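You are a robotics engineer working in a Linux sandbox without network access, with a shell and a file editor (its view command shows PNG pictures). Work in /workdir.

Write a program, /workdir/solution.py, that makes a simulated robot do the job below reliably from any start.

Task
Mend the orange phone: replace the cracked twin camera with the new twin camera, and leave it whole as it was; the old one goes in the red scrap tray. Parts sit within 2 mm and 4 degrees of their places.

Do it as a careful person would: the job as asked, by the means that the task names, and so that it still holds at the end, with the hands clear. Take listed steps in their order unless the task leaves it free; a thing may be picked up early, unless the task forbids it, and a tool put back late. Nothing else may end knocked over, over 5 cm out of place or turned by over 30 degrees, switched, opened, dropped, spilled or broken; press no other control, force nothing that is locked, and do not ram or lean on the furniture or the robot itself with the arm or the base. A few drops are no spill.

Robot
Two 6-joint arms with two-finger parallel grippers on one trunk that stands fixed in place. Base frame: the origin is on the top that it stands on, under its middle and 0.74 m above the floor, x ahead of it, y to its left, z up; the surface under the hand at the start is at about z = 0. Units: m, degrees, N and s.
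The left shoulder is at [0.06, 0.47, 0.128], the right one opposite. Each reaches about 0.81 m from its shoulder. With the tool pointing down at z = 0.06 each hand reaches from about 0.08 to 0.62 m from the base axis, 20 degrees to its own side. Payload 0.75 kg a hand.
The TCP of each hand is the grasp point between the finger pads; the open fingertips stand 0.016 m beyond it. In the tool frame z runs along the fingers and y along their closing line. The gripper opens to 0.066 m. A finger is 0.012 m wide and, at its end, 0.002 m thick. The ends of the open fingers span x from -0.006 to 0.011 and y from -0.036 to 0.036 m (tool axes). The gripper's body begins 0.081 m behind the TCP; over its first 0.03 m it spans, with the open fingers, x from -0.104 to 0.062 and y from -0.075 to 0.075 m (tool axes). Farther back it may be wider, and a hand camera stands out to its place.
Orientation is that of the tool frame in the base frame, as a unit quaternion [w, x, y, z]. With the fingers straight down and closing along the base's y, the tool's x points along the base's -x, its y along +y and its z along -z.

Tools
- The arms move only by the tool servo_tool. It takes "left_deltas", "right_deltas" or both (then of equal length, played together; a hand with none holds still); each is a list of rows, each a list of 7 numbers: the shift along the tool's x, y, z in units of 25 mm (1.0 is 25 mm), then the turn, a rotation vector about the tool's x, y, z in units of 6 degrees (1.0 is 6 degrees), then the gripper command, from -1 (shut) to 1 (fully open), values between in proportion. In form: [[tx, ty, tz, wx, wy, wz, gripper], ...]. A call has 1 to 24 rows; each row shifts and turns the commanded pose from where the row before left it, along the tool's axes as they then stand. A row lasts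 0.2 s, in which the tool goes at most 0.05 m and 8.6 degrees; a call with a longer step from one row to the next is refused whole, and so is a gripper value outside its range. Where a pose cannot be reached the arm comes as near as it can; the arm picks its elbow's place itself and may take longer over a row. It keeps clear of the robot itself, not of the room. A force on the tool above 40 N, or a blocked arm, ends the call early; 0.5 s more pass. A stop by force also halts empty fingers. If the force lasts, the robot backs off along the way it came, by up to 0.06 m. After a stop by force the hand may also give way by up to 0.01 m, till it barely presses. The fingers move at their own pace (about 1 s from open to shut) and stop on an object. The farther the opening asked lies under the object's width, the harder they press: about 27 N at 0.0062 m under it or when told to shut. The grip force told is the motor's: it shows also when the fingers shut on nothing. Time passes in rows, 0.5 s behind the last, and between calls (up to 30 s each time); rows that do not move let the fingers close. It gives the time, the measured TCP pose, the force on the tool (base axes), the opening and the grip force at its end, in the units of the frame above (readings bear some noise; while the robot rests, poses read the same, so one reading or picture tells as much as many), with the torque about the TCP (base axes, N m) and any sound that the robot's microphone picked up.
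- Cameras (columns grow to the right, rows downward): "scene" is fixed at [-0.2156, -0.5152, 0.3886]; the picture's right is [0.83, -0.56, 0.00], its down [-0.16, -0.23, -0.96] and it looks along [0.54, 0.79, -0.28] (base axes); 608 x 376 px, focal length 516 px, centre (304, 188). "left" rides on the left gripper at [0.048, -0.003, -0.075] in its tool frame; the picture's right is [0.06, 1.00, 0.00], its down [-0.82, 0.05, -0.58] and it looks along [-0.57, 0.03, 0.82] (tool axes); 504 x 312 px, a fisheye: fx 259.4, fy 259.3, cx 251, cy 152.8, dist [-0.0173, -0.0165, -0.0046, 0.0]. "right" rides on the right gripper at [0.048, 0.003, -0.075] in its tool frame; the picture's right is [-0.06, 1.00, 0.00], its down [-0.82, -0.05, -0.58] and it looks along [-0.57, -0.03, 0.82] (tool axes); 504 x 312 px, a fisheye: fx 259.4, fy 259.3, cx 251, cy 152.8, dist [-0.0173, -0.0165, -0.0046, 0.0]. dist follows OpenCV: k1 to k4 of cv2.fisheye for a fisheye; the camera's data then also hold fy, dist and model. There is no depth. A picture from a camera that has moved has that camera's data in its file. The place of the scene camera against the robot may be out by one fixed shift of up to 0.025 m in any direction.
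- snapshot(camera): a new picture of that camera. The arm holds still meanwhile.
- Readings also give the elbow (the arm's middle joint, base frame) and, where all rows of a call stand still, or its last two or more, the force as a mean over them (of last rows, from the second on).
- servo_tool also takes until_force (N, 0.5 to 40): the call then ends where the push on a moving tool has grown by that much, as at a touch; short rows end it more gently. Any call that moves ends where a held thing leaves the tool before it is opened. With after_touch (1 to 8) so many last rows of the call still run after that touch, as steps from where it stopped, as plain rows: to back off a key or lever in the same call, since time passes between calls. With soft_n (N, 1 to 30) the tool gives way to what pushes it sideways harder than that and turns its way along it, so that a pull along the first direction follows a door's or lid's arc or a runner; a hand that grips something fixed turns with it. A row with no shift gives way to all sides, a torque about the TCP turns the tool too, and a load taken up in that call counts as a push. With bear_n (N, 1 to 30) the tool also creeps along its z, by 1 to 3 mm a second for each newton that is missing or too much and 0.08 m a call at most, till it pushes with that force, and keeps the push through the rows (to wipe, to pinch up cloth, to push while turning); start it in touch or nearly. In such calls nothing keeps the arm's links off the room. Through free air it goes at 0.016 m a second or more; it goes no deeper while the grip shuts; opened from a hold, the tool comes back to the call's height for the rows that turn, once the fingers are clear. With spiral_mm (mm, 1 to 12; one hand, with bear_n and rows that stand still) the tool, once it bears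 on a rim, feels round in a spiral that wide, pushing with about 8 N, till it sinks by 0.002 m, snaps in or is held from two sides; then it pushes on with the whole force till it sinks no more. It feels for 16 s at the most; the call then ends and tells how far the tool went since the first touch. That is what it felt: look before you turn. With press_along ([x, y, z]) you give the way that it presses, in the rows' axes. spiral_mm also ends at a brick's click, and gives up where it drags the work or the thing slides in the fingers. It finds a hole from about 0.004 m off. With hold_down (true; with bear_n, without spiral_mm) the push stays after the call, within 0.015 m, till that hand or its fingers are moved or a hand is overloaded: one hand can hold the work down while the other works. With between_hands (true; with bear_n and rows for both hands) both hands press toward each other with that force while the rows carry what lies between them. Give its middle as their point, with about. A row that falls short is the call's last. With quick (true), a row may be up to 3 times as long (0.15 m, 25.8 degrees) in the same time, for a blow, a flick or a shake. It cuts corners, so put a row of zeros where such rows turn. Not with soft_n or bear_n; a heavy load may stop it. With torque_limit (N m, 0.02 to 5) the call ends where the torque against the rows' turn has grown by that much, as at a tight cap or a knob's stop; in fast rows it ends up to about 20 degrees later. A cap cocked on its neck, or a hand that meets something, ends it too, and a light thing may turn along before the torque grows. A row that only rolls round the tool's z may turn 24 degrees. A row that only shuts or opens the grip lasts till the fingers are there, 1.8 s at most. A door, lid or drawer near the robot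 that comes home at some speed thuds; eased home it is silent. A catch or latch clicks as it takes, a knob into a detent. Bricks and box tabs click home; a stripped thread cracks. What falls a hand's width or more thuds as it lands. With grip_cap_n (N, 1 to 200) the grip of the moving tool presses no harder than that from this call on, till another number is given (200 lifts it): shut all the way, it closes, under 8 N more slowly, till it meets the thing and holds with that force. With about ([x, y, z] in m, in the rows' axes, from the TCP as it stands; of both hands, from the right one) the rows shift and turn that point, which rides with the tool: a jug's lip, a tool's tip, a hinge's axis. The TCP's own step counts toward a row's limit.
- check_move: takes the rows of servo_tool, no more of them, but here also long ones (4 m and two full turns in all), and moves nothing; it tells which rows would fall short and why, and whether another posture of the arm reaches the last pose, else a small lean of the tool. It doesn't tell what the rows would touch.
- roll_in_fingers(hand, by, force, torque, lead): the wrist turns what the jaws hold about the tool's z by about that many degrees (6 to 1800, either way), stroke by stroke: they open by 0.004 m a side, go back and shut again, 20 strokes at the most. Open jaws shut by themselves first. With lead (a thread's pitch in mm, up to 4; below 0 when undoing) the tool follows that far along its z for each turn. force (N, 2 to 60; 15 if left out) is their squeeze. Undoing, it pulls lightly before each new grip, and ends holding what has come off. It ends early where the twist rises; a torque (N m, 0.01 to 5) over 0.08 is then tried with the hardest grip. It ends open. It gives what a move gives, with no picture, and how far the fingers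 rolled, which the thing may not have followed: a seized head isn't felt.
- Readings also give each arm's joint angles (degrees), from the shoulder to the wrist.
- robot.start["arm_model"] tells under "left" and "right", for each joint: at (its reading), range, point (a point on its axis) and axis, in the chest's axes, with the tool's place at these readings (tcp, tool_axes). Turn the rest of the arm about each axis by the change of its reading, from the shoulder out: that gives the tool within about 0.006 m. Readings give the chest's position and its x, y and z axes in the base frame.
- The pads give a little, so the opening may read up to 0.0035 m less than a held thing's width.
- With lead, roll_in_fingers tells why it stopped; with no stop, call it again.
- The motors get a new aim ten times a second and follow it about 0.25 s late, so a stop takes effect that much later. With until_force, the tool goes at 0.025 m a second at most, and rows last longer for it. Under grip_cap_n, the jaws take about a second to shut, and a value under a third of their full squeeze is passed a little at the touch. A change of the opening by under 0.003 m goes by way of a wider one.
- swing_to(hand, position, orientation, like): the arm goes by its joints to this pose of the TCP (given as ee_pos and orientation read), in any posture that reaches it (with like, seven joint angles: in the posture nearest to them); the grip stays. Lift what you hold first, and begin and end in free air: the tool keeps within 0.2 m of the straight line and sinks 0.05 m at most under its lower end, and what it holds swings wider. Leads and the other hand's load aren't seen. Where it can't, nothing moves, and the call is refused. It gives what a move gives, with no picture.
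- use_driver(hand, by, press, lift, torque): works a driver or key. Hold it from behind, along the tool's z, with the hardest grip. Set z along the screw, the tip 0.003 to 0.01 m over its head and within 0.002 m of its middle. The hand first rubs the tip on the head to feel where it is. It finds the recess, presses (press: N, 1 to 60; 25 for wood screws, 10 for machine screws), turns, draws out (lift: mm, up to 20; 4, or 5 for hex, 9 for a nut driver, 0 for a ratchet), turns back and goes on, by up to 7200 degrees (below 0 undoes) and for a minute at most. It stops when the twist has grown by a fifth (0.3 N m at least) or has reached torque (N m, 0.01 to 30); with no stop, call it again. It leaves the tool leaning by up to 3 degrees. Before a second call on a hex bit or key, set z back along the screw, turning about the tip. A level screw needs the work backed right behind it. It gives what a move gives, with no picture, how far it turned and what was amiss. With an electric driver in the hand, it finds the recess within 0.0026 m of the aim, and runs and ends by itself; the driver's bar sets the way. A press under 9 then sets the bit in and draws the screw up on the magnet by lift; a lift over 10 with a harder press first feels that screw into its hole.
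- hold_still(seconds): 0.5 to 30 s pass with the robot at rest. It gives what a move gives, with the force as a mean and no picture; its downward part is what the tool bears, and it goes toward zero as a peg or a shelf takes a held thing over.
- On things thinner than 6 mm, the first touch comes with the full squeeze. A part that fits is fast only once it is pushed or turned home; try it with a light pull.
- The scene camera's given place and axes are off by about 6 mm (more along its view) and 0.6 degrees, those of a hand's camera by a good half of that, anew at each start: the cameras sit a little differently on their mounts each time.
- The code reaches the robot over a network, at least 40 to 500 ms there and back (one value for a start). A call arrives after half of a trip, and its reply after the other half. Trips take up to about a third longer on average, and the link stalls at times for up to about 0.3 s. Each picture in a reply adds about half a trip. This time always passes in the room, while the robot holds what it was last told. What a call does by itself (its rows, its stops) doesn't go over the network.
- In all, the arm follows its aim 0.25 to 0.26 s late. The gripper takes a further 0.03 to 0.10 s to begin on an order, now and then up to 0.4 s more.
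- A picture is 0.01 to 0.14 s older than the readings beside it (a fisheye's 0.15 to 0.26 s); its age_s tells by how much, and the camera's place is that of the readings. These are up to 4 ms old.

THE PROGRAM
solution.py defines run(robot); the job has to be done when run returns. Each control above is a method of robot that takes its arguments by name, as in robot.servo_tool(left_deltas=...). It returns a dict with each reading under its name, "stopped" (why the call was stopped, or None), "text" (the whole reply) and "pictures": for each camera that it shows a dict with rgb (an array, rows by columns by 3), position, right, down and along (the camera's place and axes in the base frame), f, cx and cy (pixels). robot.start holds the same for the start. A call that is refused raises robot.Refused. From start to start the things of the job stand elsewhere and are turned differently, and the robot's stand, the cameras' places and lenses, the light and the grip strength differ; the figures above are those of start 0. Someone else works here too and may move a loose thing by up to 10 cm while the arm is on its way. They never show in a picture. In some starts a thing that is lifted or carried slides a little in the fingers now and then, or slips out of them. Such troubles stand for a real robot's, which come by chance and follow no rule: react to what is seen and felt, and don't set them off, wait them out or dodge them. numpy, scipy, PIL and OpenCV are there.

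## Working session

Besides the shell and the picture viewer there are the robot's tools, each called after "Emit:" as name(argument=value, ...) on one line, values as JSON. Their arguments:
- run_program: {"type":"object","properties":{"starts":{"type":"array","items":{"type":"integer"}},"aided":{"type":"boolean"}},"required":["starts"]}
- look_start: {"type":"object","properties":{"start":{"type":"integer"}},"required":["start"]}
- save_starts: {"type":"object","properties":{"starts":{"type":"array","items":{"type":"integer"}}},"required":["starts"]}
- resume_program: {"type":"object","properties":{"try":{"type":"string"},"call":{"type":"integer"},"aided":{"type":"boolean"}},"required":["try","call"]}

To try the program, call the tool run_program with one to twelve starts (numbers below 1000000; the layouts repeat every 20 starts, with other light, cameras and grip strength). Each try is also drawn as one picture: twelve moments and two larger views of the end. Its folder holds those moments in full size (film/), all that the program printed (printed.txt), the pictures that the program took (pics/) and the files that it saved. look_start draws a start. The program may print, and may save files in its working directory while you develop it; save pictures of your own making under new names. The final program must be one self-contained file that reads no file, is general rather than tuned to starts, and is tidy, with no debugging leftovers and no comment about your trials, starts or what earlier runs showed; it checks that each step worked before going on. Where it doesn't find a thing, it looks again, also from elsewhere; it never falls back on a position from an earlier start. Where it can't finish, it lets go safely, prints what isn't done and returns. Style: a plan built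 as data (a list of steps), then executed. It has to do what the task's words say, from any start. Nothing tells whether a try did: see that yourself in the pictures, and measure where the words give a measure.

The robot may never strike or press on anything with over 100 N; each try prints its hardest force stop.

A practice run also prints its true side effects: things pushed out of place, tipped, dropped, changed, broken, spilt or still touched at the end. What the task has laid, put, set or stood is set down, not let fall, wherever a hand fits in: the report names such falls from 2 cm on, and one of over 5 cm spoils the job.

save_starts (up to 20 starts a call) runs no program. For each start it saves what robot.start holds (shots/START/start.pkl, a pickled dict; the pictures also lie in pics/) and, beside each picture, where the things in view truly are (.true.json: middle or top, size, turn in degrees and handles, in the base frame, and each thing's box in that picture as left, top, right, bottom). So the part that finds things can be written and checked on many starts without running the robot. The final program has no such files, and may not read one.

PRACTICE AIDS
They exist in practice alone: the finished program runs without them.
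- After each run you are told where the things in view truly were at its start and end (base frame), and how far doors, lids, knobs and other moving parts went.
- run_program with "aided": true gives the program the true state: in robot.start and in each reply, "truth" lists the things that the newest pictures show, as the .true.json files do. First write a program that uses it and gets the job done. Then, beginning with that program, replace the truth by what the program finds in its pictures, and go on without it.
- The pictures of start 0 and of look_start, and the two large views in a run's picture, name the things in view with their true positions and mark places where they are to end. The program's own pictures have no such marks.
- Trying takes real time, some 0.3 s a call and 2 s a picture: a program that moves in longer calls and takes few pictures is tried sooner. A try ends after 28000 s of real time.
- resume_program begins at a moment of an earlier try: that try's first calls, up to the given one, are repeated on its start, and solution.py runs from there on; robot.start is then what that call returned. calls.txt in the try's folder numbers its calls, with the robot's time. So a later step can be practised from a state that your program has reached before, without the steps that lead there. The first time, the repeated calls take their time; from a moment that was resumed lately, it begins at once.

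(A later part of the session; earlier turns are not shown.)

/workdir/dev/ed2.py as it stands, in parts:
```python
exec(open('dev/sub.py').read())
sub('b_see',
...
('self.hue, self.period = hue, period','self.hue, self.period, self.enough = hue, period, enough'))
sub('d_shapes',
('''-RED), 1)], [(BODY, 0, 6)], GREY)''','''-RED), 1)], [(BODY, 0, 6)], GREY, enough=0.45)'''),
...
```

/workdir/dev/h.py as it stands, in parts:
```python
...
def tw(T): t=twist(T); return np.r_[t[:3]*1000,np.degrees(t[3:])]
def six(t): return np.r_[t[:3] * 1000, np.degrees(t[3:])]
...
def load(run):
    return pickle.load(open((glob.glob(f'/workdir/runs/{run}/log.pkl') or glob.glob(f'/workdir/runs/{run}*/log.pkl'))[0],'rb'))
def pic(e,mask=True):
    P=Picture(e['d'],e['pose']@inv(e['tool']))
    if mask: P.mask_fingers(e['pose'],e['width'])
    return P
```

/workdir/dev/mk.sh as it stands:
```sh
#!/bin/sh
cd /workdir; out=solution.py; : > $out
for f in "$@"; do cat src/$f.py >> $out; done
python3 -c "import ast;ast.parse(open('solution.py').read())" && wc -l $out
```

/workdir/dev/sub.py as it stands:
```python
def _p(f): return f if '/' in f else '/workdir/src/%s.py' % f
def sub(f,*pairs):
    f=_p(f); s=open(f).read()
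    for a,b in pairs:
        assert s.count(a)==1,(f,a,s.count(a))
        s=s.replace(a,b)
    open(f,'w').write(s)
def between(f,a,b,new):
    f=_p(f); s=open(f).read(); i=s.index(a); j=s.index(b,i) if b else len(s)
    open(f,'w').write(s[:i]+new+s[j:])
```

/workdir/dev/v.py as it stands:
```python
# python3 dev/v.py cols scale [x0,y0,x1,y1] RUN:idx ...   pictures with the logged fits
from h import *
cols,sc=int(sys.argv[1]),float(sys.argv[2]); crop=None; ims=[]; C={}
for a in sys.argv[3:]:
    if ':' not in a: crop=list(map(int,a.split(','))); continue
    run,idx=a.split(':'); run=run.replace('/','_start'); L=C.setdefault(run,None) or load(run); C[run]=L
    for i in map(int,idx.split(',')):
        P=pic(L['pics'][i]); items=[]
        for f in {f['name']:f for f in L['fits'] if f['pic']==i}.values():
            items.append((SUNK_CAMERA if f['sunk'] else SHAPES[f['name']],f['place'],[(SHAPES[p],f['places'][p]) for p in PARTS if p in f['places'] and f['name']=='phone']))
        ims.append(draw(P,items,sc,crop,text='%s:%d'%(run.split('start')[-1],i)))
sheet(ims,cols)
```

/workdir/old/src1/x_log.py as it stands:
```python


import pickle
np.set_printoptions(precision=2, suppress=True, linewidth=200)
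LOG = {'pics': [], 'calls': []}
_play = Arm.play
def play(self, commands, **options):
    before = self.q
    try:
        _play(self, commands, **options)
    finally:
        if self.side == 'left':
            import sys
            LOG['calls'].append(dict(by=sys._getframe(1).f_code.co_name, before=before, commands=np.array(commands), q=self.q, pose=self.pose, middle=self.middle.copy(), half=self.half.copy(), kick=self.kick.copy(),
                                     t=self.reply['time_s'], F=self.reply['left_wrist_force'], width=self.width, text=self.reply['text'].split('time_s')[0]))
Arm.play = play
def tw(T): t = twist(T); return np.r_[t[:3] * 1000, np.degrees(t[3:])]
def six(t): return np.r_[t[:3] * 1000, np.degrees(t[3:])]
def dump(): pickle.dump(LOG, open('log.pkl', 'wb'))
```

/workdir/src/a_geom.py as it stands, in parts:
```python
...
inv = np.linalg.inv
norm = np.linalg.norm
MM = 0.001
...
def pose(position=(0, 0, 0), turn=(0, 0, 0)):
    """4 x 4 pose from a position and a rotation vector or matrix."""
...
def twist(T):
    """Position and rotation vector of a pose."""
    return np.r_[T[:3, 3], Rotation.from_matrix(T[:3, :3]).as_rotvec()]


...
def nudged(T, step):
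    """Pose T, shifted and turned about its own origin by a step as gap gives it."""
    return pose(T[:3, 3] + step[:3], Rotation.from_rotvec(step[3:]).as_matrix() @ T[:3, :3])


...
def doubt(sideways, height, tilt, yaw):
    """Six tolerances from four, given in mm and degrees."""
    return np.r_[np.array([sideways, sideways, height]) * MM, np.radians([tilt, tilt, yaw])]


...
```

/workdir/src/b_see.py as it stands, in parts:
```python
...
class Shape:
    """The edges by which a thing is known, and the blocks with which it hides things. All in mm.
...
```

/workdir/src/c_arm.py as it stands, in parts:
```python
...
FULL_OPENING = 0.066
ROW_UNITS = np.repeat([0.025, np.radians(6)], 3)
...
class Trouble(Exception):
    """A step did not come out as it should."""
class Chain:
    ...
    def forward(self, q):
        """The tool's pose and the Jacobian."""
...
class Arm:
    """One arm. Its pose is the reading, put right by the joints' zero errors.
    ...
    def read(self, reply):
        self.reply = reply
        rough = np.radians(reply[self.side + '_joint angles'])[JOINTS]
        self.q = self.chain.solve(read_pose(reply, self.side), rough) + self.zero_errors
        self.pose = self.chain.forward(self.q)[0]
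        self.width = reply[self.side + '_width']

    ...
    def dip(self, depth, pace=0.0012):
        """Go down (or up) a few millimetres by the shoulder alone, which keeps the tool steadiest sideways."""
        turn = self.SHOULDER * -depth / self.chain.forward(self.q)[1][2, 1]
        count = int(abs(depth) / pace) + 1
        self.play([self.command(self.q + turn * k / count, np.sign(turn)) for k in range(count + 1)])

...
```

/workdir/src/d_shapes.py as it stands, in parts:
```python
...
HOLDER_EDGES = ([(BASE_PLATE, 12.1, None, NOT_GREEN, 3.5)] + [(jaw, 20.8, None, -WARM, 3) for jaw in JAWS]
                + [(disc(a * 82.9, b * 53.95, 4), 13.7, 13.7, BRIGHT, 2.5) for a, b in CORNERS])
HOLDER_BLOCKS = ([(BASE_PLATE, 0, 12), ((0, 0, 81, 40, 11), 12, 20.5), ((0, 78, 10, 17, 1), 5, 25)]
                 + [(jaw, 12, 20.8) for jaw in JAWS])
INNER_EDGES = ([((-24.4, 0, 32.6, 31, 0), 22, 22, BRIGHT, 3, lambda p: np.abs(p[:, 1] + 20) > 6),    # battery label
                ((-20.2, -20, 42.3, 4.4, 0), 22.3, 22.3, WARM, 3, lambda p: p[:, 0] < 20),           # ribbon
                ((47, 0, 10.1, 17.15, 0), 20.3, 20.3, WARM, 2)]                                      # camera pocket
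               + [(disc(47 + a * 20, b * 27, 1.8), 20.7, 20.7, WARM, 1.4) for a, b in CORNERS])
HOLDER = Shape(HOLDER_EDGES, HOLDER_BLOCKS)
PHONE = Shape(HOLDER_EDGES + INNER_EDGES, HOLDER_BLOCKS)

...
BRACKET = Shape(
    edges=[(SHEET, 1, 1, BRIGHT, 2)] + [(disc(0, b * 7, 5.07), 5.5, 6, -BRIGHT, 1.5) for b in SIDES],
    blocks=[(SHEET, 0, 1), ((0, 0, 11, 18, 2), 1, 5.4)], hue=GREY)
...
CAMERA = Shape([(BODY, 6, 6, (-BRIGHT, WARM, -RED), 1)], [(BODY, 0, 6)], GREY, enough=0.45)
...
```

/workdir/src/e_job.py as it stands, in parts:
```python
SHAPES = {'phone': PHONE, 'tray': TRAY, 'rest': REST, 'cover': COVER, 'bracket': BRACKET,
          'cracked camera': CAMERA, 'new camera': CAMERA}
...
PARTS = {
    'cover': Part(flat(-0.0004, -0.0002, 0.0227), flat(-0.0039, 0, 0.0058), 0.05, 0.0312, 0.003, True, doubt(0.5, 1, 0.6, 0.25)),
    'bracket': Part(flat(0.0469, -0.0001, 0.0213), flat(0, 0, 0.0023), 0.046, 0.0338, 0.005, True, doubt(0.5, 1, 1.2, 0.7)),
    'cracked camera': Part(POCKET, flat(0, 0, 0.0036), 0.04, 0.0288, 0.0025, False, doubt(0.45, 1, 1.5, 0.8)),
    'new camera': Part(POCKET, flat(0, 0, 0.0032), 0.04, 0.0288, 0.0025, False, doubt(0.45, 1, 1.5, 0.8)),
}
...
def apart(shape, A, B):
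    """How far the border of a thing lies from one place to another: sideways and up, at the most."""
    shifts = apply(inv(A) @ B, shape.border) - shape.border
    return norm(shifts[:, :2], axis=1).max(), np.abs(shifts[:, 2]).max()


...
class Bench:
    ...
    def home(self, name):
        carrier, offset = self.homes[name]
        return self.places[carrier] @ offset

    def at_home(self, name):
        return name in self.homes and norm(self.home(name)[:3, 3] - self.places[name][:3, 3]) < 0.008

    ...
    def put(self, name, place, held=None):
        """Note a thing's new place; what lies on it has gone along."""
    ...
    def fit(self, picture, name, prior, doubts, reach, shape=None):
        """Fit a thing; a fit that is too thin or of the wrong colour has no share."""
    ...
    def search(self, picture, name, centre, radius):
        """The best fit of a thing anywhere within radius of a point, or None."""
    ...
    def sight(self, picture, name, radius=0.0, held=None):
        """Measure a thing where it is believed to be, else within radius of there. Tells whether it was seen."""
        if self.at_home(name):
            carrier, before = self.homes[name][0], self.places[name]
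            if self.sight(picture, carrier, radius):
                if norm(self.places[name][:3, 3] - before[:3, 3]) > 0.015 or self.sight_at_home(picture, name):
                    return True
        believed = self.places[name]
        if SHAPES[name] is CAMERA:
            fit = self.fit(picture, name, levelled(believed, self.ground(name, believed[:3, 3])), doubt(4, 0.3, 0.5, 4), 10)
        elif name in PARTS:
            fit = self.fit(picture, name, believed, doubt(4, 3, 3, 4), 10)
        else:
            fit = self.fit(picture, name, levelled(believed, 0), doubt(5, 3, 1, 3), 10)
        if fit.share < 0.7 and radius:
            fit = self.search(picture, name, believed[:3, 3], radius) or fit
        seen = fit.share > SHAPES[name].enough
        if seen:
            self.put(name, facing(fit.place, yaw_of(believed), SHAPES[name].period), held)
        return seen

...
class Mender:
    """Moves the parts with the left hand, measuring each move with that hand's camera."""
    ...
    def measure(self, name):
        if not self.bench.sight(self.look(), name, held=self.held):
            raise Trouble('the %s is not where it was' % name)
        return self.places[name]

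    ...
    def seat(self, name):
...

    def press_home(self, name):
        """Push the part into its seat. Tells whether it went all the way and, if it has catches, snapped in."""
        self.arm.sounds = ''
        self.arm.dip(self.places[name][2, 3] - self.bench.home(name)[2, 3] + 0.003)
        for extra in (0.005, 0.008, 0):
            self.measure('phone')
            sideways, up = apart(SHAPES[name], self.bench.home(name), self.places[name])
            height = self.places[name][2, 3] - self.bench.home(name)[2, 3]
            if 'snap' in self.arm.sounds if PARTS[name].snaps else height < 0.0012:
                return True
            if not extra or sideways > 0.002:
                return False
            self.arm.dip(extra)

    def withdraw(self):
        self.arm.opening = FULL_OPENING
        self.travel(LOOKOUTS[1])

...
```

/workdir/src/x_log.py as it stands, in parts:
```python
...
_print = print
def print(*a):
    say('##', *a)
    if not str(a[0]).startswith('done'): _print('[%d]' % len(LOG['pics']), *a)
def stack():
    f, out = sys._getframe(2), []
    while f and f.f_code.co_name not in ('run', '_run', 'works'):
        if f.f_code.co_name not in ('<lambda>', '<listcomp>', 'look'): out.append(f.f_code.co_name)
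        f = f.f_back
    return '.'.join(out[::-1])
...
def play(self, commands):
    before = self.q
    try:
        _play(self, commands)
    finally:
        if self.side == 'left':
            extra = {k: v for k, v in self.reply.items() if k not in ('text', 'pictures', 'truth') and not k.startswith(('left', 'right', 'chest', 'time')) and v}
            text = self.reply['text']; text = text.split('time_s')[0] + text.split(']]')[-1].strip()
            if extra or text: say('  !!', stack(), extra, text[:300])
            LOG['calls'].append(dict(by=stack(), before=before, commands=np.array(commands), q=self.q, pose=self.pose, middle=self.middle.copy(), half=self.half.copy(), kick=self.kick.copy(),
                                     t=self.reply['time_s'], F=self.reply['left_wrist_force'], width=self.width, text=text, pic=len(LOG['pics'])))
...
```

```bash
cd /workdir; sed -i "s/('left', 'right', 'chest', 'time')) and v}/('left', 'right', 'chest', 'time', 'head')) and v}/; s/text = text.split('time_s')\[0\] + text.split('\]\]')\[-1\].strip()/text = text.split('time_s')[0] + ' '.join(l for l in text.split(']]')[-1].strip().split('\\\\n') if not l.startswith('head'))/" src/x_log.py; grep -n "head" src/x_log.py; python3 - <<'E'
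import pickle,glob
for s in range(20):
    st=pickle.load(open(f'/workdir/shots/{s}/start.pkl','rb')); print(s,list(st['pictures']),st['pictures']['left']['rgb'].shape[:2],round(st['pictures']['left']['f']),st['pictures']['left'].get('model'),end=' | ')
E
echo; grep -B2 -E "fit phone 0\.[0-7]" runs/017_start{21,32,29}/trace.txt | grep -v '!!' | cut -c1-170; grep -B4 -A3 -E "fit cracked camera 0\.00" runs/017_start28/trace.txt | cut -c1-170;  sed -n '/done: put the cracked/,/done: put the new/p' runs/017_start24/trace.txt | grep -v "fit phone\|fit rest" | cut -c1-150
```

```text
27:            extra = {k: v for k, v in self.reply.items() if k not in ('text', 'pictures', 'truth') and not k.startswith(('left', 'right', 'chest', 'time', 'head')) and v}
28:            text = self.reply['text']; text = text.split('time_s')[0] + ' '.join(l for l in text.split(']]')[-1].strip().split('\n') if not l.startswith('head'))
0 ['scene', 'right', 'left'] (312, 504) 259 fisheye | 1 ['scene', 'right', 'left'] (312, 504) 259 fisheye | 2 ['scene', 'right', 'left'] (312, 504) 259 fisheye | 3 ['scene', 'right', 'left'] (312, 504) 259 fisheye | 4 ['scene', 'right', 'left'] (312, 504) 259 fisheye | 5 ['scene', 'right', 'left'] (312, 504) 259 fisheye | 6 ['scene', 'right', 'left'] (312, 504) 259 fisheye | 7 ['scene', 'right', 'left'] (312, 504) 259 fisheye | 8 ['scene', 'right', 'left'] (312, 504) 259 fisheye | 9 ['scene', 'right', 'left'] (312, 504) 259 fisheye | 10 ['scene', 'right', 'left'] (312, 504) 259 fisheye | 11 ['scene', 'right', 'left'] (312, 504) 259 fisheye | 12 ['scene', 'right', 'left'] (312, 504) 259 fisheye | 13 ['scene', 'right', 'left'] (312, 504) 259 fisheye | 14 ['scene', 'right', 'left'] (312, 504) 259 fisheye | 15 ['scene', 'right', 'left'] (312, 504) 259 fisheye | 16 ['scene',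 'right', 'left'] (312, 504) 259 fisheye | 17 ['scene', 'right', 'left'] (312, 504) 259 fisheye | 18 ['scene', 'right', 'left'] (312, 504) 259 fisheye | 19 ['scene', 'right', 'left'] (312, 504) 259 fisheye | 
runs/017_start21/trace.txt-6 lay_aside.choose_spot t=28 tips [324.29 250.46 119.76] w 66.0 Fz 2.5
runs/017_start21/trace.txt-7 lay_aside.pick.approach t=32 tips [334.08  95.04  57.95] w 49.9 Fz -0.1
runs/017_start21/trace.txt:    fit phone 0.79/104 [-0.19  0.94  0.28 -0.27  0.1  -0.02] 
--
runs/017_start21/trace.txt-  settle True 2
runs/017_start21/trace.txt-8 lay_aside.pick.measure t=37 tips [332.92  93.78  45.8 ] w 49.9 Fz -2.9
runs/017_start21/trace.txt:    fit phone 0.74/93 [-0.41 -0.16  0.44 -0.25  0.09 -0.06] 
--
runs/017_start21/trace.txt-    fit phone 0.96/45 [-0.43  0.26  0.66 -0.26 -0.01 -0.15] 
runs/017_start21/trace.txt-52 seat.measure t=252 tips [334.39  95.24  54.53] w 50.1 Fz -8.5
runs/017_start21/trace.txt:    fit phone 0.76/99 [-0.2   0.06  0.41 -0.21 -0.05  0.04] 
--
runs/017_start32/trace.txt-7 lay_aside.pick.approach t=30 tips [313.25 108.11  57.44] w 49.9 Fz -1.2
runs/017_start32/trace.txt:    fit phone 0.70/91 [-4.94  3.55  1.39 -0.35 -0.29  0.01] 
--
runs/017_start32/trace.txt-  settle True 2
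runs/017_start32/trace.txt-15 lay_aside.pick.measure t=68 tips [364.29 110.51  25.37] w 45.8 Fz 0.8
runs/017_start32/trace.txt:    fit phone 0.71/73 [ 0.13 -0.23  1.16 -0.2  -0.47  0.06] 
--
runs/017_start32/trace.txt-  settle True 0
runs/017_start32/trace.txt-20 scrap.pick.measure t=97 tips [363.29 110.35  23.13] w 39.8 Fz 5.5
runs/017_start32/trace.txt:    fit phone 0.75/113 [-0.01 -0.07  1.11 -0.17 -0.5  -0.12] 
--
runs/017_start32/trace.txt-41 seat.measure t=189 tips [364.17 111.46  36.41] w 46.0 Fz -8.5
runs/017_start32/trace.txt:    fit phone 0.79/88 [ 0.26 -0.02  0.78 -0.31 -0.58  0.07] 
--
runs/017_start32/trace.txt-50 seat.measure t=220 tips [313.26 108.91  53.19] w 50.1 Fz -7.9
runs/017_start32/trace.txt:    fit phone 0.75/95 [-0.11 -0.19  1.34 -0.45 -0.46  0.06] 
--
runs/017_start29/trace.txt-  settle True 0
runs/017_start29/trace.txt-8 lay_aside.pick.measure t=28 tips [344.6   96.74  45.73] w 50.1 Fz 5.8
runs/017_start29/trace.txt:    fit phone 0.79/96 [ 0.04  0.32 -0.16  0.16 -0.03 -0.08] 
    fit phone 0.85/135 [-0.18  0.02  0.28  0.07 -0.06 -0.02] 
    fit cracked camera 0.69/61 [-0.11 -0.32  0.04  0.02  0.    0.24] home [-0.11 -0.32  0.04  0.02  0.    0.24]
21 scrap.pick t=99 tips [395.66  96.26  25.54] w 28.6 Fz -6.8
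    truth cracked twin camera [398, 99, 26] -90.0 0
    fit cracked camera 0.00/22 [ 0.17  0.    1.6   0.    0.01 -0.  ] home [ 0.46 -0.87  4.91 -0.55 -0.33  0.32]
22 scrap.approach t=104 tips [302.08 -43.42  39.47] w 28.6 Fz -3.2
    truth cracked twin camera [305, -41, 39] -90.0 1
    fit cracked camera 1.00/58 [ 0.54 -0.    0.55 -0.01  0.08  0.02] 
## done: put the cracked camera in the scrap tray
24 seat.pick.approach t=120 tips [392.94 278.52  52.92] w 39.8 Fz -3.4
    fit new camera 1.00/88 [ 0.03  0.12 -0.11 -0.01  0.13  0.15] home [ 0.03  0.12 -0.11 -0.01  0.13  0.15]
  settle True 0
25 seat.pick.measure t=122 tips [400.21 283.88  28.4 ] w 39.8 Fz 6.7
    fit new camera 1.00/88 [ 0.25  0.09 -0.17 -0.    0.13 -0.17] home [ 0.25  0.09 -0.17 -0.    0.13 -0.17]
  settle True 1
26 seat.pick.measure t=125 tips [401.7  282.06  18.58] w 39.8 Fz -0.9
    fit new camera 1.00/88 [ 0.26  0.24 -0.18 -0.02  0.12  0.15] home [ 0.26  0.24 -0.18 -0.02  0.12  0.15]
27 seat.pick t=128 tips [402.26 280.66  24.36] w 29.1 Fz -6.7
    truth new twin camera [399, 278, 25] -72.0 1
    fit new camera 0.96/54 [ 0.2  -0.    0.77  0.01  0.03 -0.02] home [ 0.87 -2.03  6.37 -1.23 -0.4   0.36]
28 seat.approach t=132 tips [401.03 102.94  37.57] w 29.1 Fz 0.1
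    truth new twin camera [398, 102, 38] -90.0 3
    fit new camera 0.75/42 [ 0.04  0.   -0.23  0.01  0.01 -0.03] home [ 0.44  1.88 16.12  0.21 -0.11 -0.03]
29 seat.line_up.measure t=134 tips [400.78 100.55  29.65] w 29.1 Fz 5.3
    truth new twin camera [397, 100, 30] -90.0 3
    fit new camera 0.59/33 [ 0.02 -0.    0.13  0.02  0.   -0.04] home [ 0.68 -0.32  8.5   0.09  0.05  0.24]
  settle True 3
30 seat.line_up.measure t=137 tips [400.95 100.5   25.75] w 29.1 Fz -3.1
    truth new twin camera [397, 100, 26] -90.0 3
    fit new camera 0.61/34 [ 0.02 -0.    0.2   0.02  0.   -0.04] home [ 0.71 -0.45  4.72  0.2   0.15  0.01]
31 seat.press_home.measure t=140 tips [400.59 101.07  22.56] w 29.1 Fz 7.4
    truth new twin camera [397, 100, 23] -90.0 3
    fit new camera 0.43/24 [ 0.02 -0.    0.15  0.01  0.   -0.02] home [ 0.34  0.31  1.74  0.34  0.2  -0.25]
32 seat.press_home.measure t=141 tips [400.88 100.74  22.45] w 29.0 Fz 6.9
    fit new camera 0.43/24 [ 0.02 -0.    0.23  0.01  0.   -0.02] home [ 0.7  -0.16  1.64  0.34  0.32 -0.01]
33 seat.press_home.measure t=144 tips [400.89 100.68  22.46] w 29.0 Fz 13.0
    fit new camera 0.45/25 [ 0.02 -0.    0.14  0.01  0.   -0.03] home [ 0.72 -0.25  1.64  0.52  0.29 -0.26]
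34 seat.line_up.measure t=147 tips [400.92 100.45  27.75] w 29.1 Fz -1.8
    truth new twin camera [398, 99, 28] -90.0 3
    fit new camera 0.57/32 [ 0.01 -0.   -0.13  0.02  0.   -0.04] home [ 0.78 -0.53  6.61  0.04 -0.11  0.35]
  settle True 4
35 seat.line_up.measure t=151 tips [400.45 100.46  25.55] w 29.1 Fz -3.8
    truth new twin camera [397, 99, 26] -90.0 3
    fit new camera 0.61/34 [-0.02 -0.    0.23  0.02 -0.01 -0.03] home [ 0.3  -0.5   4.7  -0.    0.08 -0.09]
  settle True 0
36 seat.line_up.measure t=151 tips [400.45 100.46  25.55] w 29.1 Fz -3.8
    fit new camera 0.57/32 [ 0.05 -0.   -0.1   0.02  0.01 -0.04] home [ 0.6  -0.97  4.65  0.06 -0.09 -0.06]
37 seat.press_home.measure t=154 tips [400.74 100.69  22.45] w 29.1 Fz 5.2
    truth new twin camera [397, 99, 23] -90.0 3
    fit new camera 0.00/23 [ 0.01 -0.    0.13  0.    0.   -0.01] home [ 0.72 -0.5   1.74  0.28  0.1  -0.17]
38 seat.press_home.measure t=156 tips [400.94 100.6   22.45] w 29.0 Fz 12.6
    fit new camera 0.00/19 [ 0.01  0.    0.1   0.    0.   -0.01] home [ 0.84 -0.56  1.55  0.26  0.08 -0.2 ]
39 seat.press_home.measure t=158 tips [400.9  100.58  22.44] w 29.0 Fz 11.1
    fit new camera 0.00/19 [ 0.02 -0.    0.08  0.01  0.   -0.02] home [ 0.73 -0.59  1.53  0.22  0.18 -0.33]
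40 seat.line_up.measure t=161 tips [400.42 100.85  27.32] w 29.1 Fz 2.9
    truth new twin camera [397, 100, 28] -90.0 2
    fit new camera 0.64/36 [ 0.04 -0.   -0.39  0.02  0.01 -0.03] home [ 0.34 -0.33  5.95 -0.21  0.01 -0.14]
  settle True 4
41 seat.line_up.measure t=165 tips [400.14 100.7   25.81] w 29.1 Fz -2.5
    truth new twin camera [397, 100, 26] -90.0 2
    fit new camera 0.52/29 [ 0.02 -0.    0.14  0.02  0.   -0.04] home [ 0.11 -0.19  4.75 -0.4   0.3  -0.19]
42 seat.press_home.measure t=168 tips [400.05 101.4   22.22] w 29.0 Fz 5.6
    truth new twin camera [397, 100, 23] -90.0 2
    fit new camera 0.00/17 [ 0.02 -0.    0.17  0.01  0.   -0.01] home [-0.15  0.22  1.13 -0.26  0.7  -0.22]
43 seat.measure t=170 tips [402.12 106.58  37.17] w 39.7 Fz -7.8
    truth new twin camera [397, 100, 22] -90.0 0
    fit new camera 0.68/60 [-0.1  -0.07  0.01 -0.01 -0.01  0.38] home [-0.1  -0.07  0.01 -0.01 -0.01  0.38]
## done: put the new camera in
```

```bash
cd /workdir; python3 dev/v.py 2 1.5 017/32:7,15,20 017/21:8,37,52
```

```text
(no output)
```

View /workdir/dev/a.png

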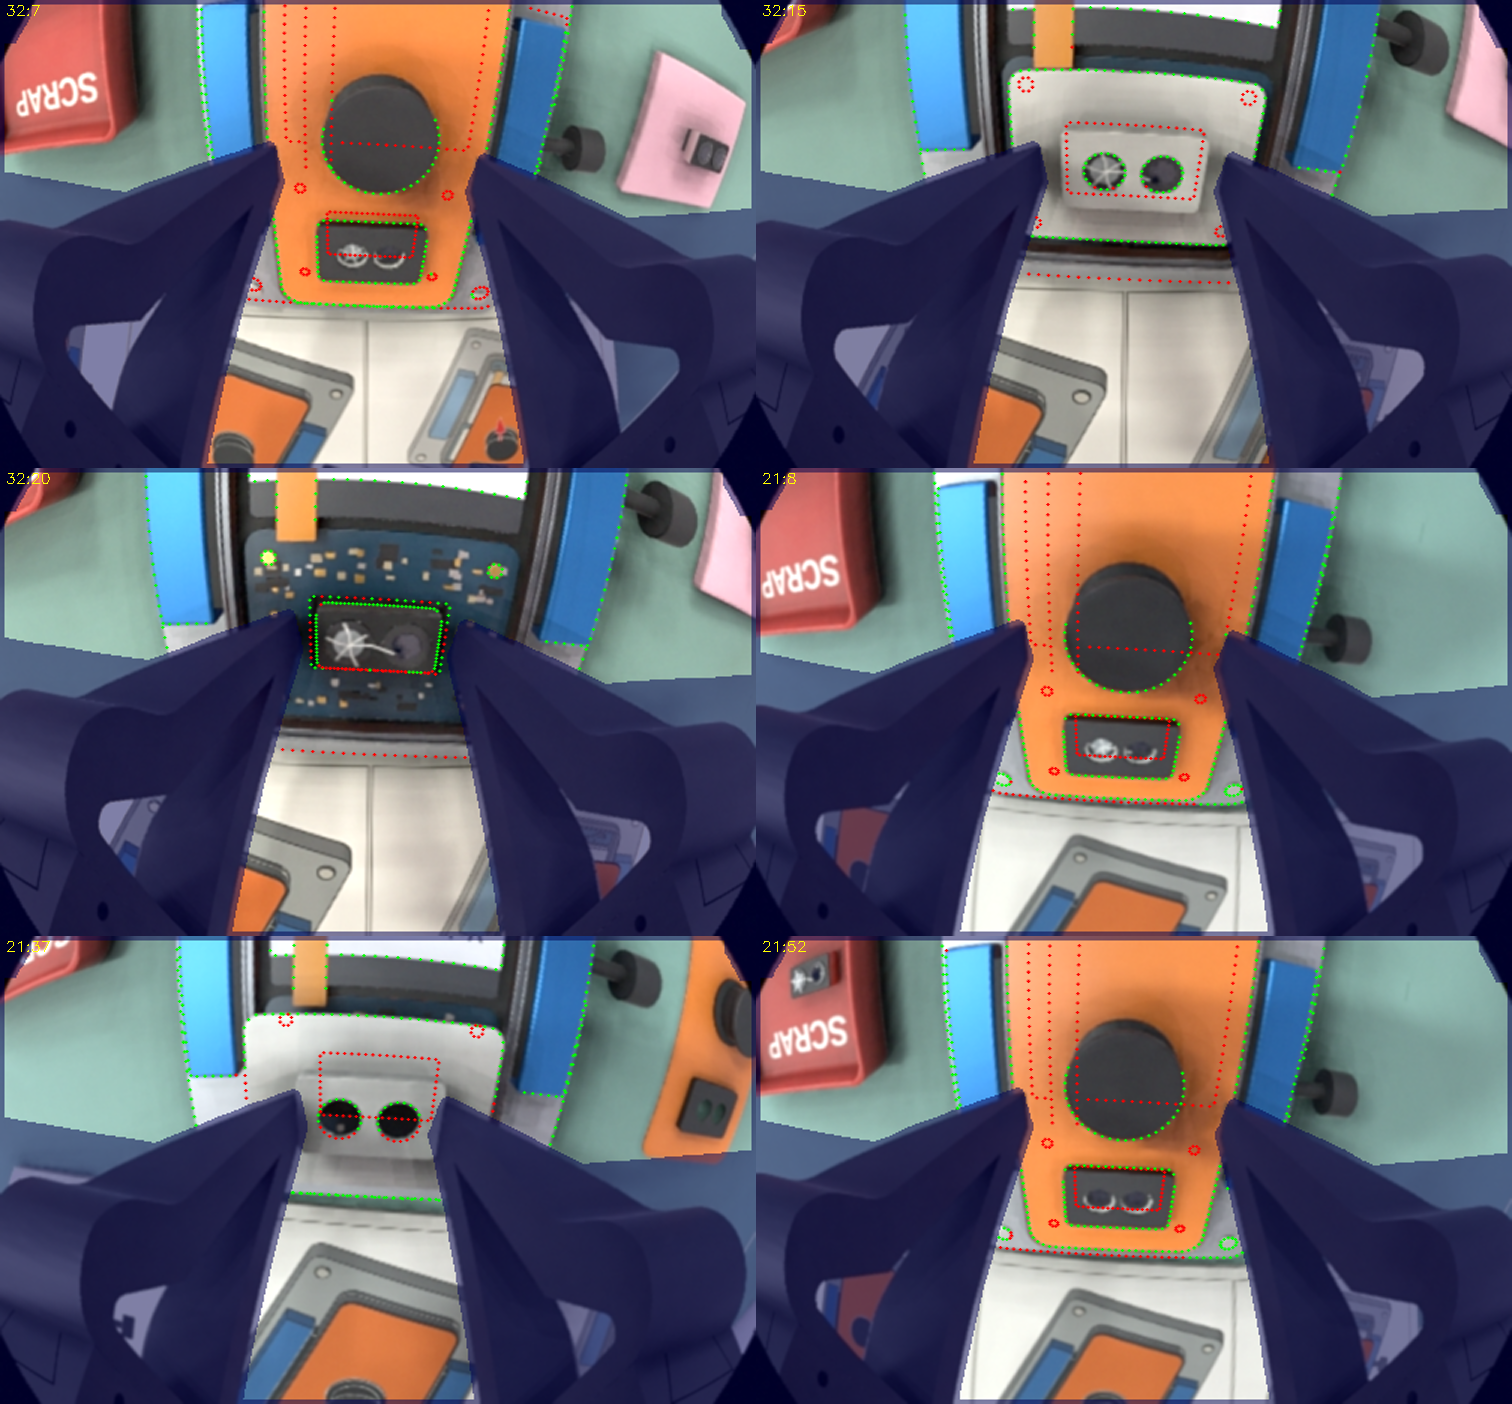

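```bash
cd /workdir; sed -i "s/(SHAPES\[p\],f\['places'\]\[p\])/(SHAPES[p],inv(f['places']['phone'])@f['places'][p])/" dev/v.py; cat > dev/t4.py <<'E'
exec(open('/workdir/dev/h.py').read())
for run,i in (('017_start21',37),('017_start28',37),('017_start28',40),('013_start27',36),('012_start9',37),('012_start9',54),('012_start9',63)):
    L=load(run); P=pic(L['pics'][i]); f=[f for f in L['fits'] if f['pic']==i and f['name']=='bracket'][0]
    print(run,i)
    for d,r in ((doubt(3,3,4,3),3),(doubt(3,3,4,3),10),(doubt(.5,.5,.7,.7),3),(doubt(1,3,1,1),3),(doubt(1,3,1,1),10)):
        F=P.fit(BRACKET,f['prior'],d,r); print('   ',six(d)[[0,2,3]],r,'%.2f/%d'%(F.share,F.count),tw(inv(f['prior'])@F.place))
E
python3 dev/t4.py
```

```text
017_start21 37
    [3. 3. 4.] 3 0.77/88 [-0.11  0.    0.2   0.02 -0.17  0.08]
    [3. 3. 4.] 10 0.82/92 [ 0.02 -0.01  1.94 -0.16 -6.37  0.06]
    [0.5 0.5 0.7] 3 0.77/88 [-0.11  0.    0.13  0.01 -0.03  0.08]
    [1. 3. 1.] 3 0.77/88 [-0.11 -0.    0.17  0.05 -0.08  0.1 ]
    [1. 3. 1.] 10 0.78/87 [-0.16 -0.07  2.4  -0.35 -5.16  0.05]
017_start28 37
    [3. 3. 4.] 3 0.89/101 [-0.23  0.07 -2.46  0.03  0.44  0.05]
    [3. 3. 4.] 10 0.89/102 [-0.24  0.06 -2.43  0.07  0.46  0.05]
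    [0.5 0.5 0.7] 3 0.82/93 [-0.57 -0.22 -1.38 -0.38  0.99 -0.02]
    [1. 3. 1.] 3 0.88/100 [-0.23  0.08 -2.45 -0.03  0.39  0.02]
    [1. 3. 1.] 10 0.88/100 [-0.24  0.07 -2.43  0.02  0.39  0.04]
017_start28 40
    [3. 3. 4.] 3 0.93/106 [-0.15  0.08  0.28 -0.44  1.96 -0.09]
    [3. 3. 4.] 10 0.95/108 [-0.15  0.08  0.29 -0.48  1.95 -0.11]
    [0.5 0.5 0.7] 3 0.96/110 [-0.11  0.06  0.17 -0.23  1.62 -0.02]
    [1. 3. 1.] 3 0.95/109 [-0.13  0.08  0.25 -0.38  1.81 -0.05]
    [1. 3. 1.] 10 0.95/108 [-0.13  0.08  0.25 -0.41  1.82 -0.07]
013_start27 36
    [3. 3. 4.] 3 0.96/110 [-0.11  0.02 -3.05  0.29  0.41  0.15]
    [3. 3. 4.] 10 0.96/110 [-0.12  0.02 -3.03  0.32  0.42  0.16]
    [0.5 0.5 0.7] 3 0.94/107 [-0.36 -0.04 -2.3  -0.21  0.83  0.04]
    [1. 3. 1.] 3 0.96/110 [-0.1   0.02 -3.05  0.25  0.36  0.13]
    [1. 3. 1.] 10 0.96/110 [-0.11  0.02 -3.04  0.23  0.36  0.13]
012_start9 37
    [3. 3. 4.] 3 0.74/84 [-0.1   0.    0.08  0.05  0.16  0.06]
    [3. 3. 4.] 10 0.81/92 [ 0.13 -0.04  1.63  0.19 -6.21  0.04]
    [0.5 0.5 0.7] 3 0.74/84 [-0.08  0.    0.06  0.06  0.05  0.05]
    [1. 3. 1.] 3 0.74/84 [-0.09  0.    0.08  0.05  0.08  0.06]
    [1. 3. 1.] 10 0.71/80 [-0.13 -0.07  2.09 -0.45 -4.26  0.02]
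012_start9 54
    [3. 3. 4.] 3 0.81/91 [ 0.02 -0.    0.06  0.22 -0.89  0.06]
    [3. 3. 4.] 10 0.77/86 [ 0.16  0.06  2.11  0.39 -8.23  0.08]
    [0.5 0.5 0.7] 3 0.81/91 [-0.03  0.   -0.07  0.09 -0.12  0.01]
    [1. 3. 1.] 3 0.81/91 [-0.02 -0.   -0.04  0.15 -0.28  0.03]
    [1. 3. 1.] 10 0.79/89 [ 0.01 -0.   -0.01  0.13 -0.35  0.  ]
012_start9 63
    [3. 3. 4.] 3 0.78/89 [-0.08  0.03  0.08  0.43 -0.12  0.22]
    [3. 3. 4.] 10 0.73/83 [-0.04 -0.1   2.87  0.21 -8.94  0.11]
    [0.5 0.5 0.7] 3 0.80/91 [-0.09  0.02  0.09  0.22 -0.04  0.14]
    [1. 3. 1.] 3 0.80/91 [-0.1   0.03  0.12  0.22 -0.08  0.15]
    [1. 3. 1.] 10 0.79/90 [-0.1   0.03  0.1   0.26 -0.05  0.16]
```

```bash
cd /workdir; python3 - <<'E'
exec(open('dev/sub.py').read())
sub('d_shapes',('PHONE = Shape(HOLDER_EDGES + INNER_EDGES, HOLDER_BLOCKS)','PHONE = Shape(HOLDER_EDGES + INNER_EDGES, HOLDER_BLOCKS, enough=0.6)'))
sub('e_job',
('''        if fit.share < 0.7 and radius:
            fit = self.search(picture, name, believed[:3, 3], radius) or fit
''','''        if fit.share < 0.8 and radius:
            fit = max(fit, self.search(picture, name, believed[:3, 3], radius) or fit, key=lambda fit: fit.share)
'''),
('''        if SHAPES[name] is CAMERA:
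            fit = self.bench.fit(picture, name, place, np.array([0.3, 0.1, 1.5, 3, 3, 3]) * MM, 6)
        else:
            fit = self.bench.fit(picture, name, place, doubt(3, 3, 4, 3), 10)
        if fit.share > SHAPES[name].enough:
            self.places[name], self.hold = fit.place, inv(self.arm.pose) @ fit.place
''','''        doubts = np.array([0.3, 0.1, 1.5, 3, 3, 3]) * MM if SHAPES[name] is CAMERA else doubt(3, 3, 4, 3)
        for reach in (3, 6, 10):
            fit = self.bench.fit(picture, name, place, doubts, reach)
            if fit.share > SHAPES[name].enough:
                self.places[name], self.hold = fit.place, inv(self.arm.pose) @ fit.place
                return
'''))
between('e_job','''    def press_home(self''','''    def withdraw''','''    def press_home(self, name):
        """Push the part into its seat. Tells whether it went all the way and, if it has catches, snapped in."""
        self.arm.sounds = ''
        depth = self.places[name][2, 3] - self.bench.home(name)[2, 3] + 0.003
        for push in (depth, 0.005, 0.008):
            self.arm.dip(push)
            self.measure('phone')
            sideways, _ = apart(SHAPES[name], self.bench.home(name), self.places[name])
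            height = self.places[name][2, 3] - self.bench.home(name)[2, 3]
            if 'snap' in self.arm.sounds if PARTS[name].snaps else height < 0.0012:
                return True
            if sideways > 0.002:
                return False
        return not PARTS[name].snaps and sideways < 0.0012 and height < 0.002

''')
E
cat > src/x_test.py <<'E'


# test hooks: own drops and false beliefs
RNG = None; TODO = {}
_init2 = Mender.__init__
def init2(self, robot):
    global RNG
    _init2(self, robot); RNG = np.random.default_rng(int(robot.start['pictures']['left']['rgb'].sum()))
    steps = ['lay_aside cover', 'lay_aside bracket', 'scrap cracked camera', 'seat new camera', 'seat bracket', 'seat cover']
    for k in RNG.choice(6, DROPS, replace=False): TODO[steps[k]] = RNG.uniform(0.05, 1)
    for k in FALSE: TODO[k] = 1
    self.arm.mender = self; _print('test', TODO)
Mender.__init__ = init2
DROPS, FALSE = 2, ()
_play2 = Arm.play
def play2(self, commands):
    m = getattr(self, 'mender', None)
    if m and m.held and len(commands) > 7 and stack().endswith('travel.move') and norm(self.chain.forward(commands[-1])[0][:2, 3] - self.pose[:2, 3]) > 0.04:
        key = stack().split('.')[0] + ' ' + m.held
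        if key in TODO:
            k = int(TODO.pop(key) * (len(commands) - 3)) + 1
            aims = [self.chain.forward(q - self.zero_errors)[0] for q in commands[:k + 2]]
            rows = [(twist(inv(a) @ b) / ROW_UNITS).tolist() + [-1 if i < k else 2 * (self.width + 0.012) / FULL_OPENING - 1] for i, (a, b) in enumerate(zip([self.aim] + aims, aims))]
            self.robot.servo_tool(left_deltas=rows); self.aim = aims[-1]
            self.read(self.robot.servo_tool(left_deltas=[[0] * 6 + [-1]] * 3))
            raise Trouble('TEST drop of the %s at %s %s' % (m.held, self.pose[:3, 3] * 1000, self.reply.get('heard')))
    _play2(self, commands)
Arm.play = play2
_approach = Mender.approach
def approach(self, name, view):
    key = 'rest' if name == 'new camera' else name
    if key in TODO and (key in ('rest', 'tray') or not self.bench.at_home(key)):
        del TODO[key]
        for _ in range(100):
            a = RNG.uniform(0, 2 * np.pi); d = 0.095 * np.array([np.cos(a), np.sin(a), 0]); p = self.places[key][:3, 3] + d
            if 0.26 < norm(p[:2] - self.arm.shoulder) < 0.64 - 0.07 * (key != 'tray') and p[0] < self.places['phone'][0, 3] + 0.06: break
        _print('TEST false belief', key, d * 1000)
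        self.bench.put(key, nudged(self.places[key], np.r_[d, 0, 0, RNG.uniform(-.2, .2)]), self.held)
    _approach(self, name, view)
Mender.approach = approach
E
dev/mk.sh a_geom b_see c_arm d_shapes e_job x_log x_test
```

```text
1225 solution.py
```

Emit:
run_program(starts=[41,46], aided=true)

```text
start 41: the program ran to its end; ended at 281 s after 223 calls; force stops 0; side effects: none; picture: runs/018_start41/film.png
truly, at the start (base frame, m): new twin camera middle [0.18, 0.142, 0.019], turned -86.0 degrees; orange phone cover middle [0.35, 0.1, 0.031], turned -90.0 degrees; cracked twin camera middle [0.397, 0.1, 0.022], turned -90.0 degrees; scrap top [0.31, -0.055, 0.004], turned -90.0 degrees; red scrap tray middle [0.31, -0.055, 0.011], turned -90.0 degrees; camera leaflet middle [0.554, 0.094, 0.133], turned -93.0 degrees; front shell middle [0.395, -0.288, 0.019], turned -90.0 degrees; camera rest middle [0.18, 0.142, 0.008], turned -86.0 degrees; rubber keypad middle [0.27, -0.288, 0.017], turned -90.0 degrees; front parts board middle [0.35, -0.335, 0.008], turned -90.0 degrees; logic board middle [0.395, -0.382, 0.017], turned -90.0 degrees; small display middle [0.27, -0.382, 0.017], turned -90.0 degrees
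truly, at the end (base frame, m): new twin camera middle [0.397, 0.1, 0.022], turned -90.0 degrees; camera bracket middle [0.397, 0.1, 0.024], turned -90.0 degrees; orange phone cover middle [0.35, 0.1, 0.031], turned -90.0 degrees; cracked twin camera middle [0.302, -0.037, 0.008], turned -90.0 degrees; scrap top [0.31, -0.055, 0.004], turned -90.0 degrees; camera rest middle [0.18, 0.142, 0.008], turned -86.0 degrees; small display middle [0.27, -0.382, 0.017], turned -90.0 degrees; logic board middle [0.395, -0.382, 0.017], turned -90.0 degrees; front parts board middle [0.35, -0.335, 0.008], turned -90.0 degrees; rubber keypad middle [0.27, -0.288, 0.017], turned -90.0 degrees; front shell middle [0.395, -0.288, 0.019], turned -90.0 degrees; camera leaflet middle [0.554, 0.094, 0.133], turned -93.0 degrees; red scrap tray middle [0.31, -0.055, 0.011], turned -90.0 degrees; keypad phone leaflet middle [0.609, -0.52, 0.133], turned -90.0 degrees; slim battery middle [0.27, -0.647, 0.018], turned -90.0 degrees; rear parts board middle [0.35, -0.705, 0.008], turned -90.0 degrees
test {'seat bracket': 0.4944807742471004, 'lay_aside bracket': 0.44570895904412405}
[17] take the bracket off: TEST drop of the bracket at [276.85  62.74  52.93] None
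[44] put the bracket back: TEST drop of the bracket at [325.41  72.67  55.17] None
[65] put the cover back: the cover lies 4.3 mm beside and 0.4 mm above its seat
pics 74 calls 144 time 281.0

start 46: the program ran to its end; ended at 252 s after 206 calls; force stops 0; side effects: none; picture: runs/018_start46/film.png
truly, at the start (base frame, m): new twin camera middle [0.401, 0.312, 0.019], turned -77.0 degrees; orange phone cover middle [0.35, 0.2, 0.031], turned -90.0 degrees; cracked twin camera middle [0.397, 0.2, 0.022], turned -90.0 degrees; scrap top [0.31, 0.045, 0.004], turned -90.0 degrees; slim battery middle [0.27, -0.547, 0.018], turned -90.0 degrees; keypad phone leaflet middle [0.609, -0.42, 0.133], turned -90.0 degrees; rear parts board middle [0.35, -0.605, 0.008], turned -90.0 degrees; logic board middle [0.395, -0.282, 0.017], turned -90.0 degrees; small display middle [0.27, -0.282, 0.017], turned -90.0 degrees; front parts board middle [0.35, -0.235, 0.008], turned -90.0 degrees; camera rest middle [0.401, 0.312, 0.008], turned -77.0 degrees; front shell middle [0.395, -0.188, 0.019], turned -90.0 degrees; rubber keypad middle [0.27, -0.188, 0.017], turned -90.0 degrees; camera leaflet middle [0.588, 0.191, 0.133], turned -90.0 degrees; red scrap tray middle [0.31, 0.045, 0.011], turned -90.0 degrees
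truly, at the end (base frame, m): new twin camera middle [0.397, 0.2, 0.022], turned -90.0 degrees; camera bracket middle [0.397, 0.2, 0.024], turned -90.0 degrees; orange phone cover middle [0.35, 0.2, 0.031], turned -90.0 degrees; cracked twin camera middle [0.31, 0.045, 0.008], turned -90.0 degrees; scrap top [0.31, 0.045, 0.004], turned -90.0 degrees; red scrap tray middle [0.31, 0.045, 0.011], turned -90.0 degrees; camera rest middle [0.401, 0.312, 0.008], turned -77.0 degrees; small display middle [0.27, -0.282, 0.017], turned -90.0 degrees; logic board middle [0.395, -0.282, 0.017], turned -90.0 degrees; slim battery middle [0.27, -0.547, 0.018], turned -90.0 degrees; front parts board middle [0.35, -0.235, 0.008], turned -90.0 degrees; keypad phone leaflet middle [0.609, -0.42, 0.133], turned -90.0 degrees; rubber keypad middle [0.27, -0.188, 0.017], turned -90.0 degrees; front shell middle [0.395, -0.188, 0.019], turned -90.0 degrees; rear parts board middle [0.35, -0.605, 0.008], turned -90.0 degrees; camera leaflet middle [0.588, 0.191, 0.133], turned -90.0 degrees
test {'seat cover': 0.06178744391391801, 'seat bracket': 0.5148472995668651}
[37] put the bracket back: TEST drop of the bracket at [379.82 246.91  53.28] None
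[51] put the cover back: TEST drop of the cover at [210.92 199.29  58.46] None
pics 61 calls 140 time 251.7
```

```bash
cd /workdir; grep -A14 "^6[34] " runs/018_start41/trace.txt | head -34 | cut -c1-170; python3 dev/v.py 2 1.6 018/41:64,65
```

```text
63 seat.press_home.measure t=248 tips [334.58  93.35  28.15] w 31.2 Fz 11.2
    truth orange phone cover [350, 100, 31] -90.0 0
    fit cover 1.00/123 [-0.09 -0.22  0.26 -0.79 -0.05 -0.05] home [ 0.35  0.3  -0.11 -0.3   0.06  0.01]
    fit phone 0.96/86 [-1.82  0.05  0.36 -0.02 -0.08  0.03] 
64 seat.measure t=252 tips [332.71  93.45  50.27] w 50.4 Fz -7.8
    fit phone 0.73/88 [-1.97 -0.09  0.75 -0.02 -0.1   0.03] 
    fit cover 1.00/165 [ 4.29  0.22  0.05 -0.31  0.1   0.01] home [ 4.29  0.22  0.05 -0.31  0.1   0.01]
## put the cover back: the cover lies 4.3 mm beside and 0.4 mm above its seat
65 seat.pick.approach.approach t=255 tips [333.75  92.66  57.9 ] w 50.2 Fz -8.3
    fit phone 0.72/87 [-1.03  0.14  0.36 -0.2   0.1  -0.01] 
    search phone ('0.85/105', array([338.43,  93.08,   0.42,  -0.07,   0.49, 179.15]))
    fit cover 1.00/165 [ 0.44  0.15 -0.03 -0.08  0.07  0.09] home [ 0.44  0.15 -0.03 -0.08  0.07  0.09]
  settle True 0
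66 seat.pick.measure t=258 tips [333.78  93.25  46.03] w 50.2 Fz 5.5
    fit phone 0.77/93 [ 0.07 -0.01  0.47 -0.18  0.09  0.07] 
    fit cover 1.00/164 [ 0.23  0.14  0.02 -0.16 -0.04  0.05] home [ 0.23  0.14  0.02 -0.16 -0.04  0.05]
  settle True 0
67 seat.pick.measure t=260 tips [334.48  92.52  29.54] w 50.2 Fz 5.0
    fit phone 0.86/95 [-1.78 -0.14  0.38  0.39 -0.12  0.1 ] 
```

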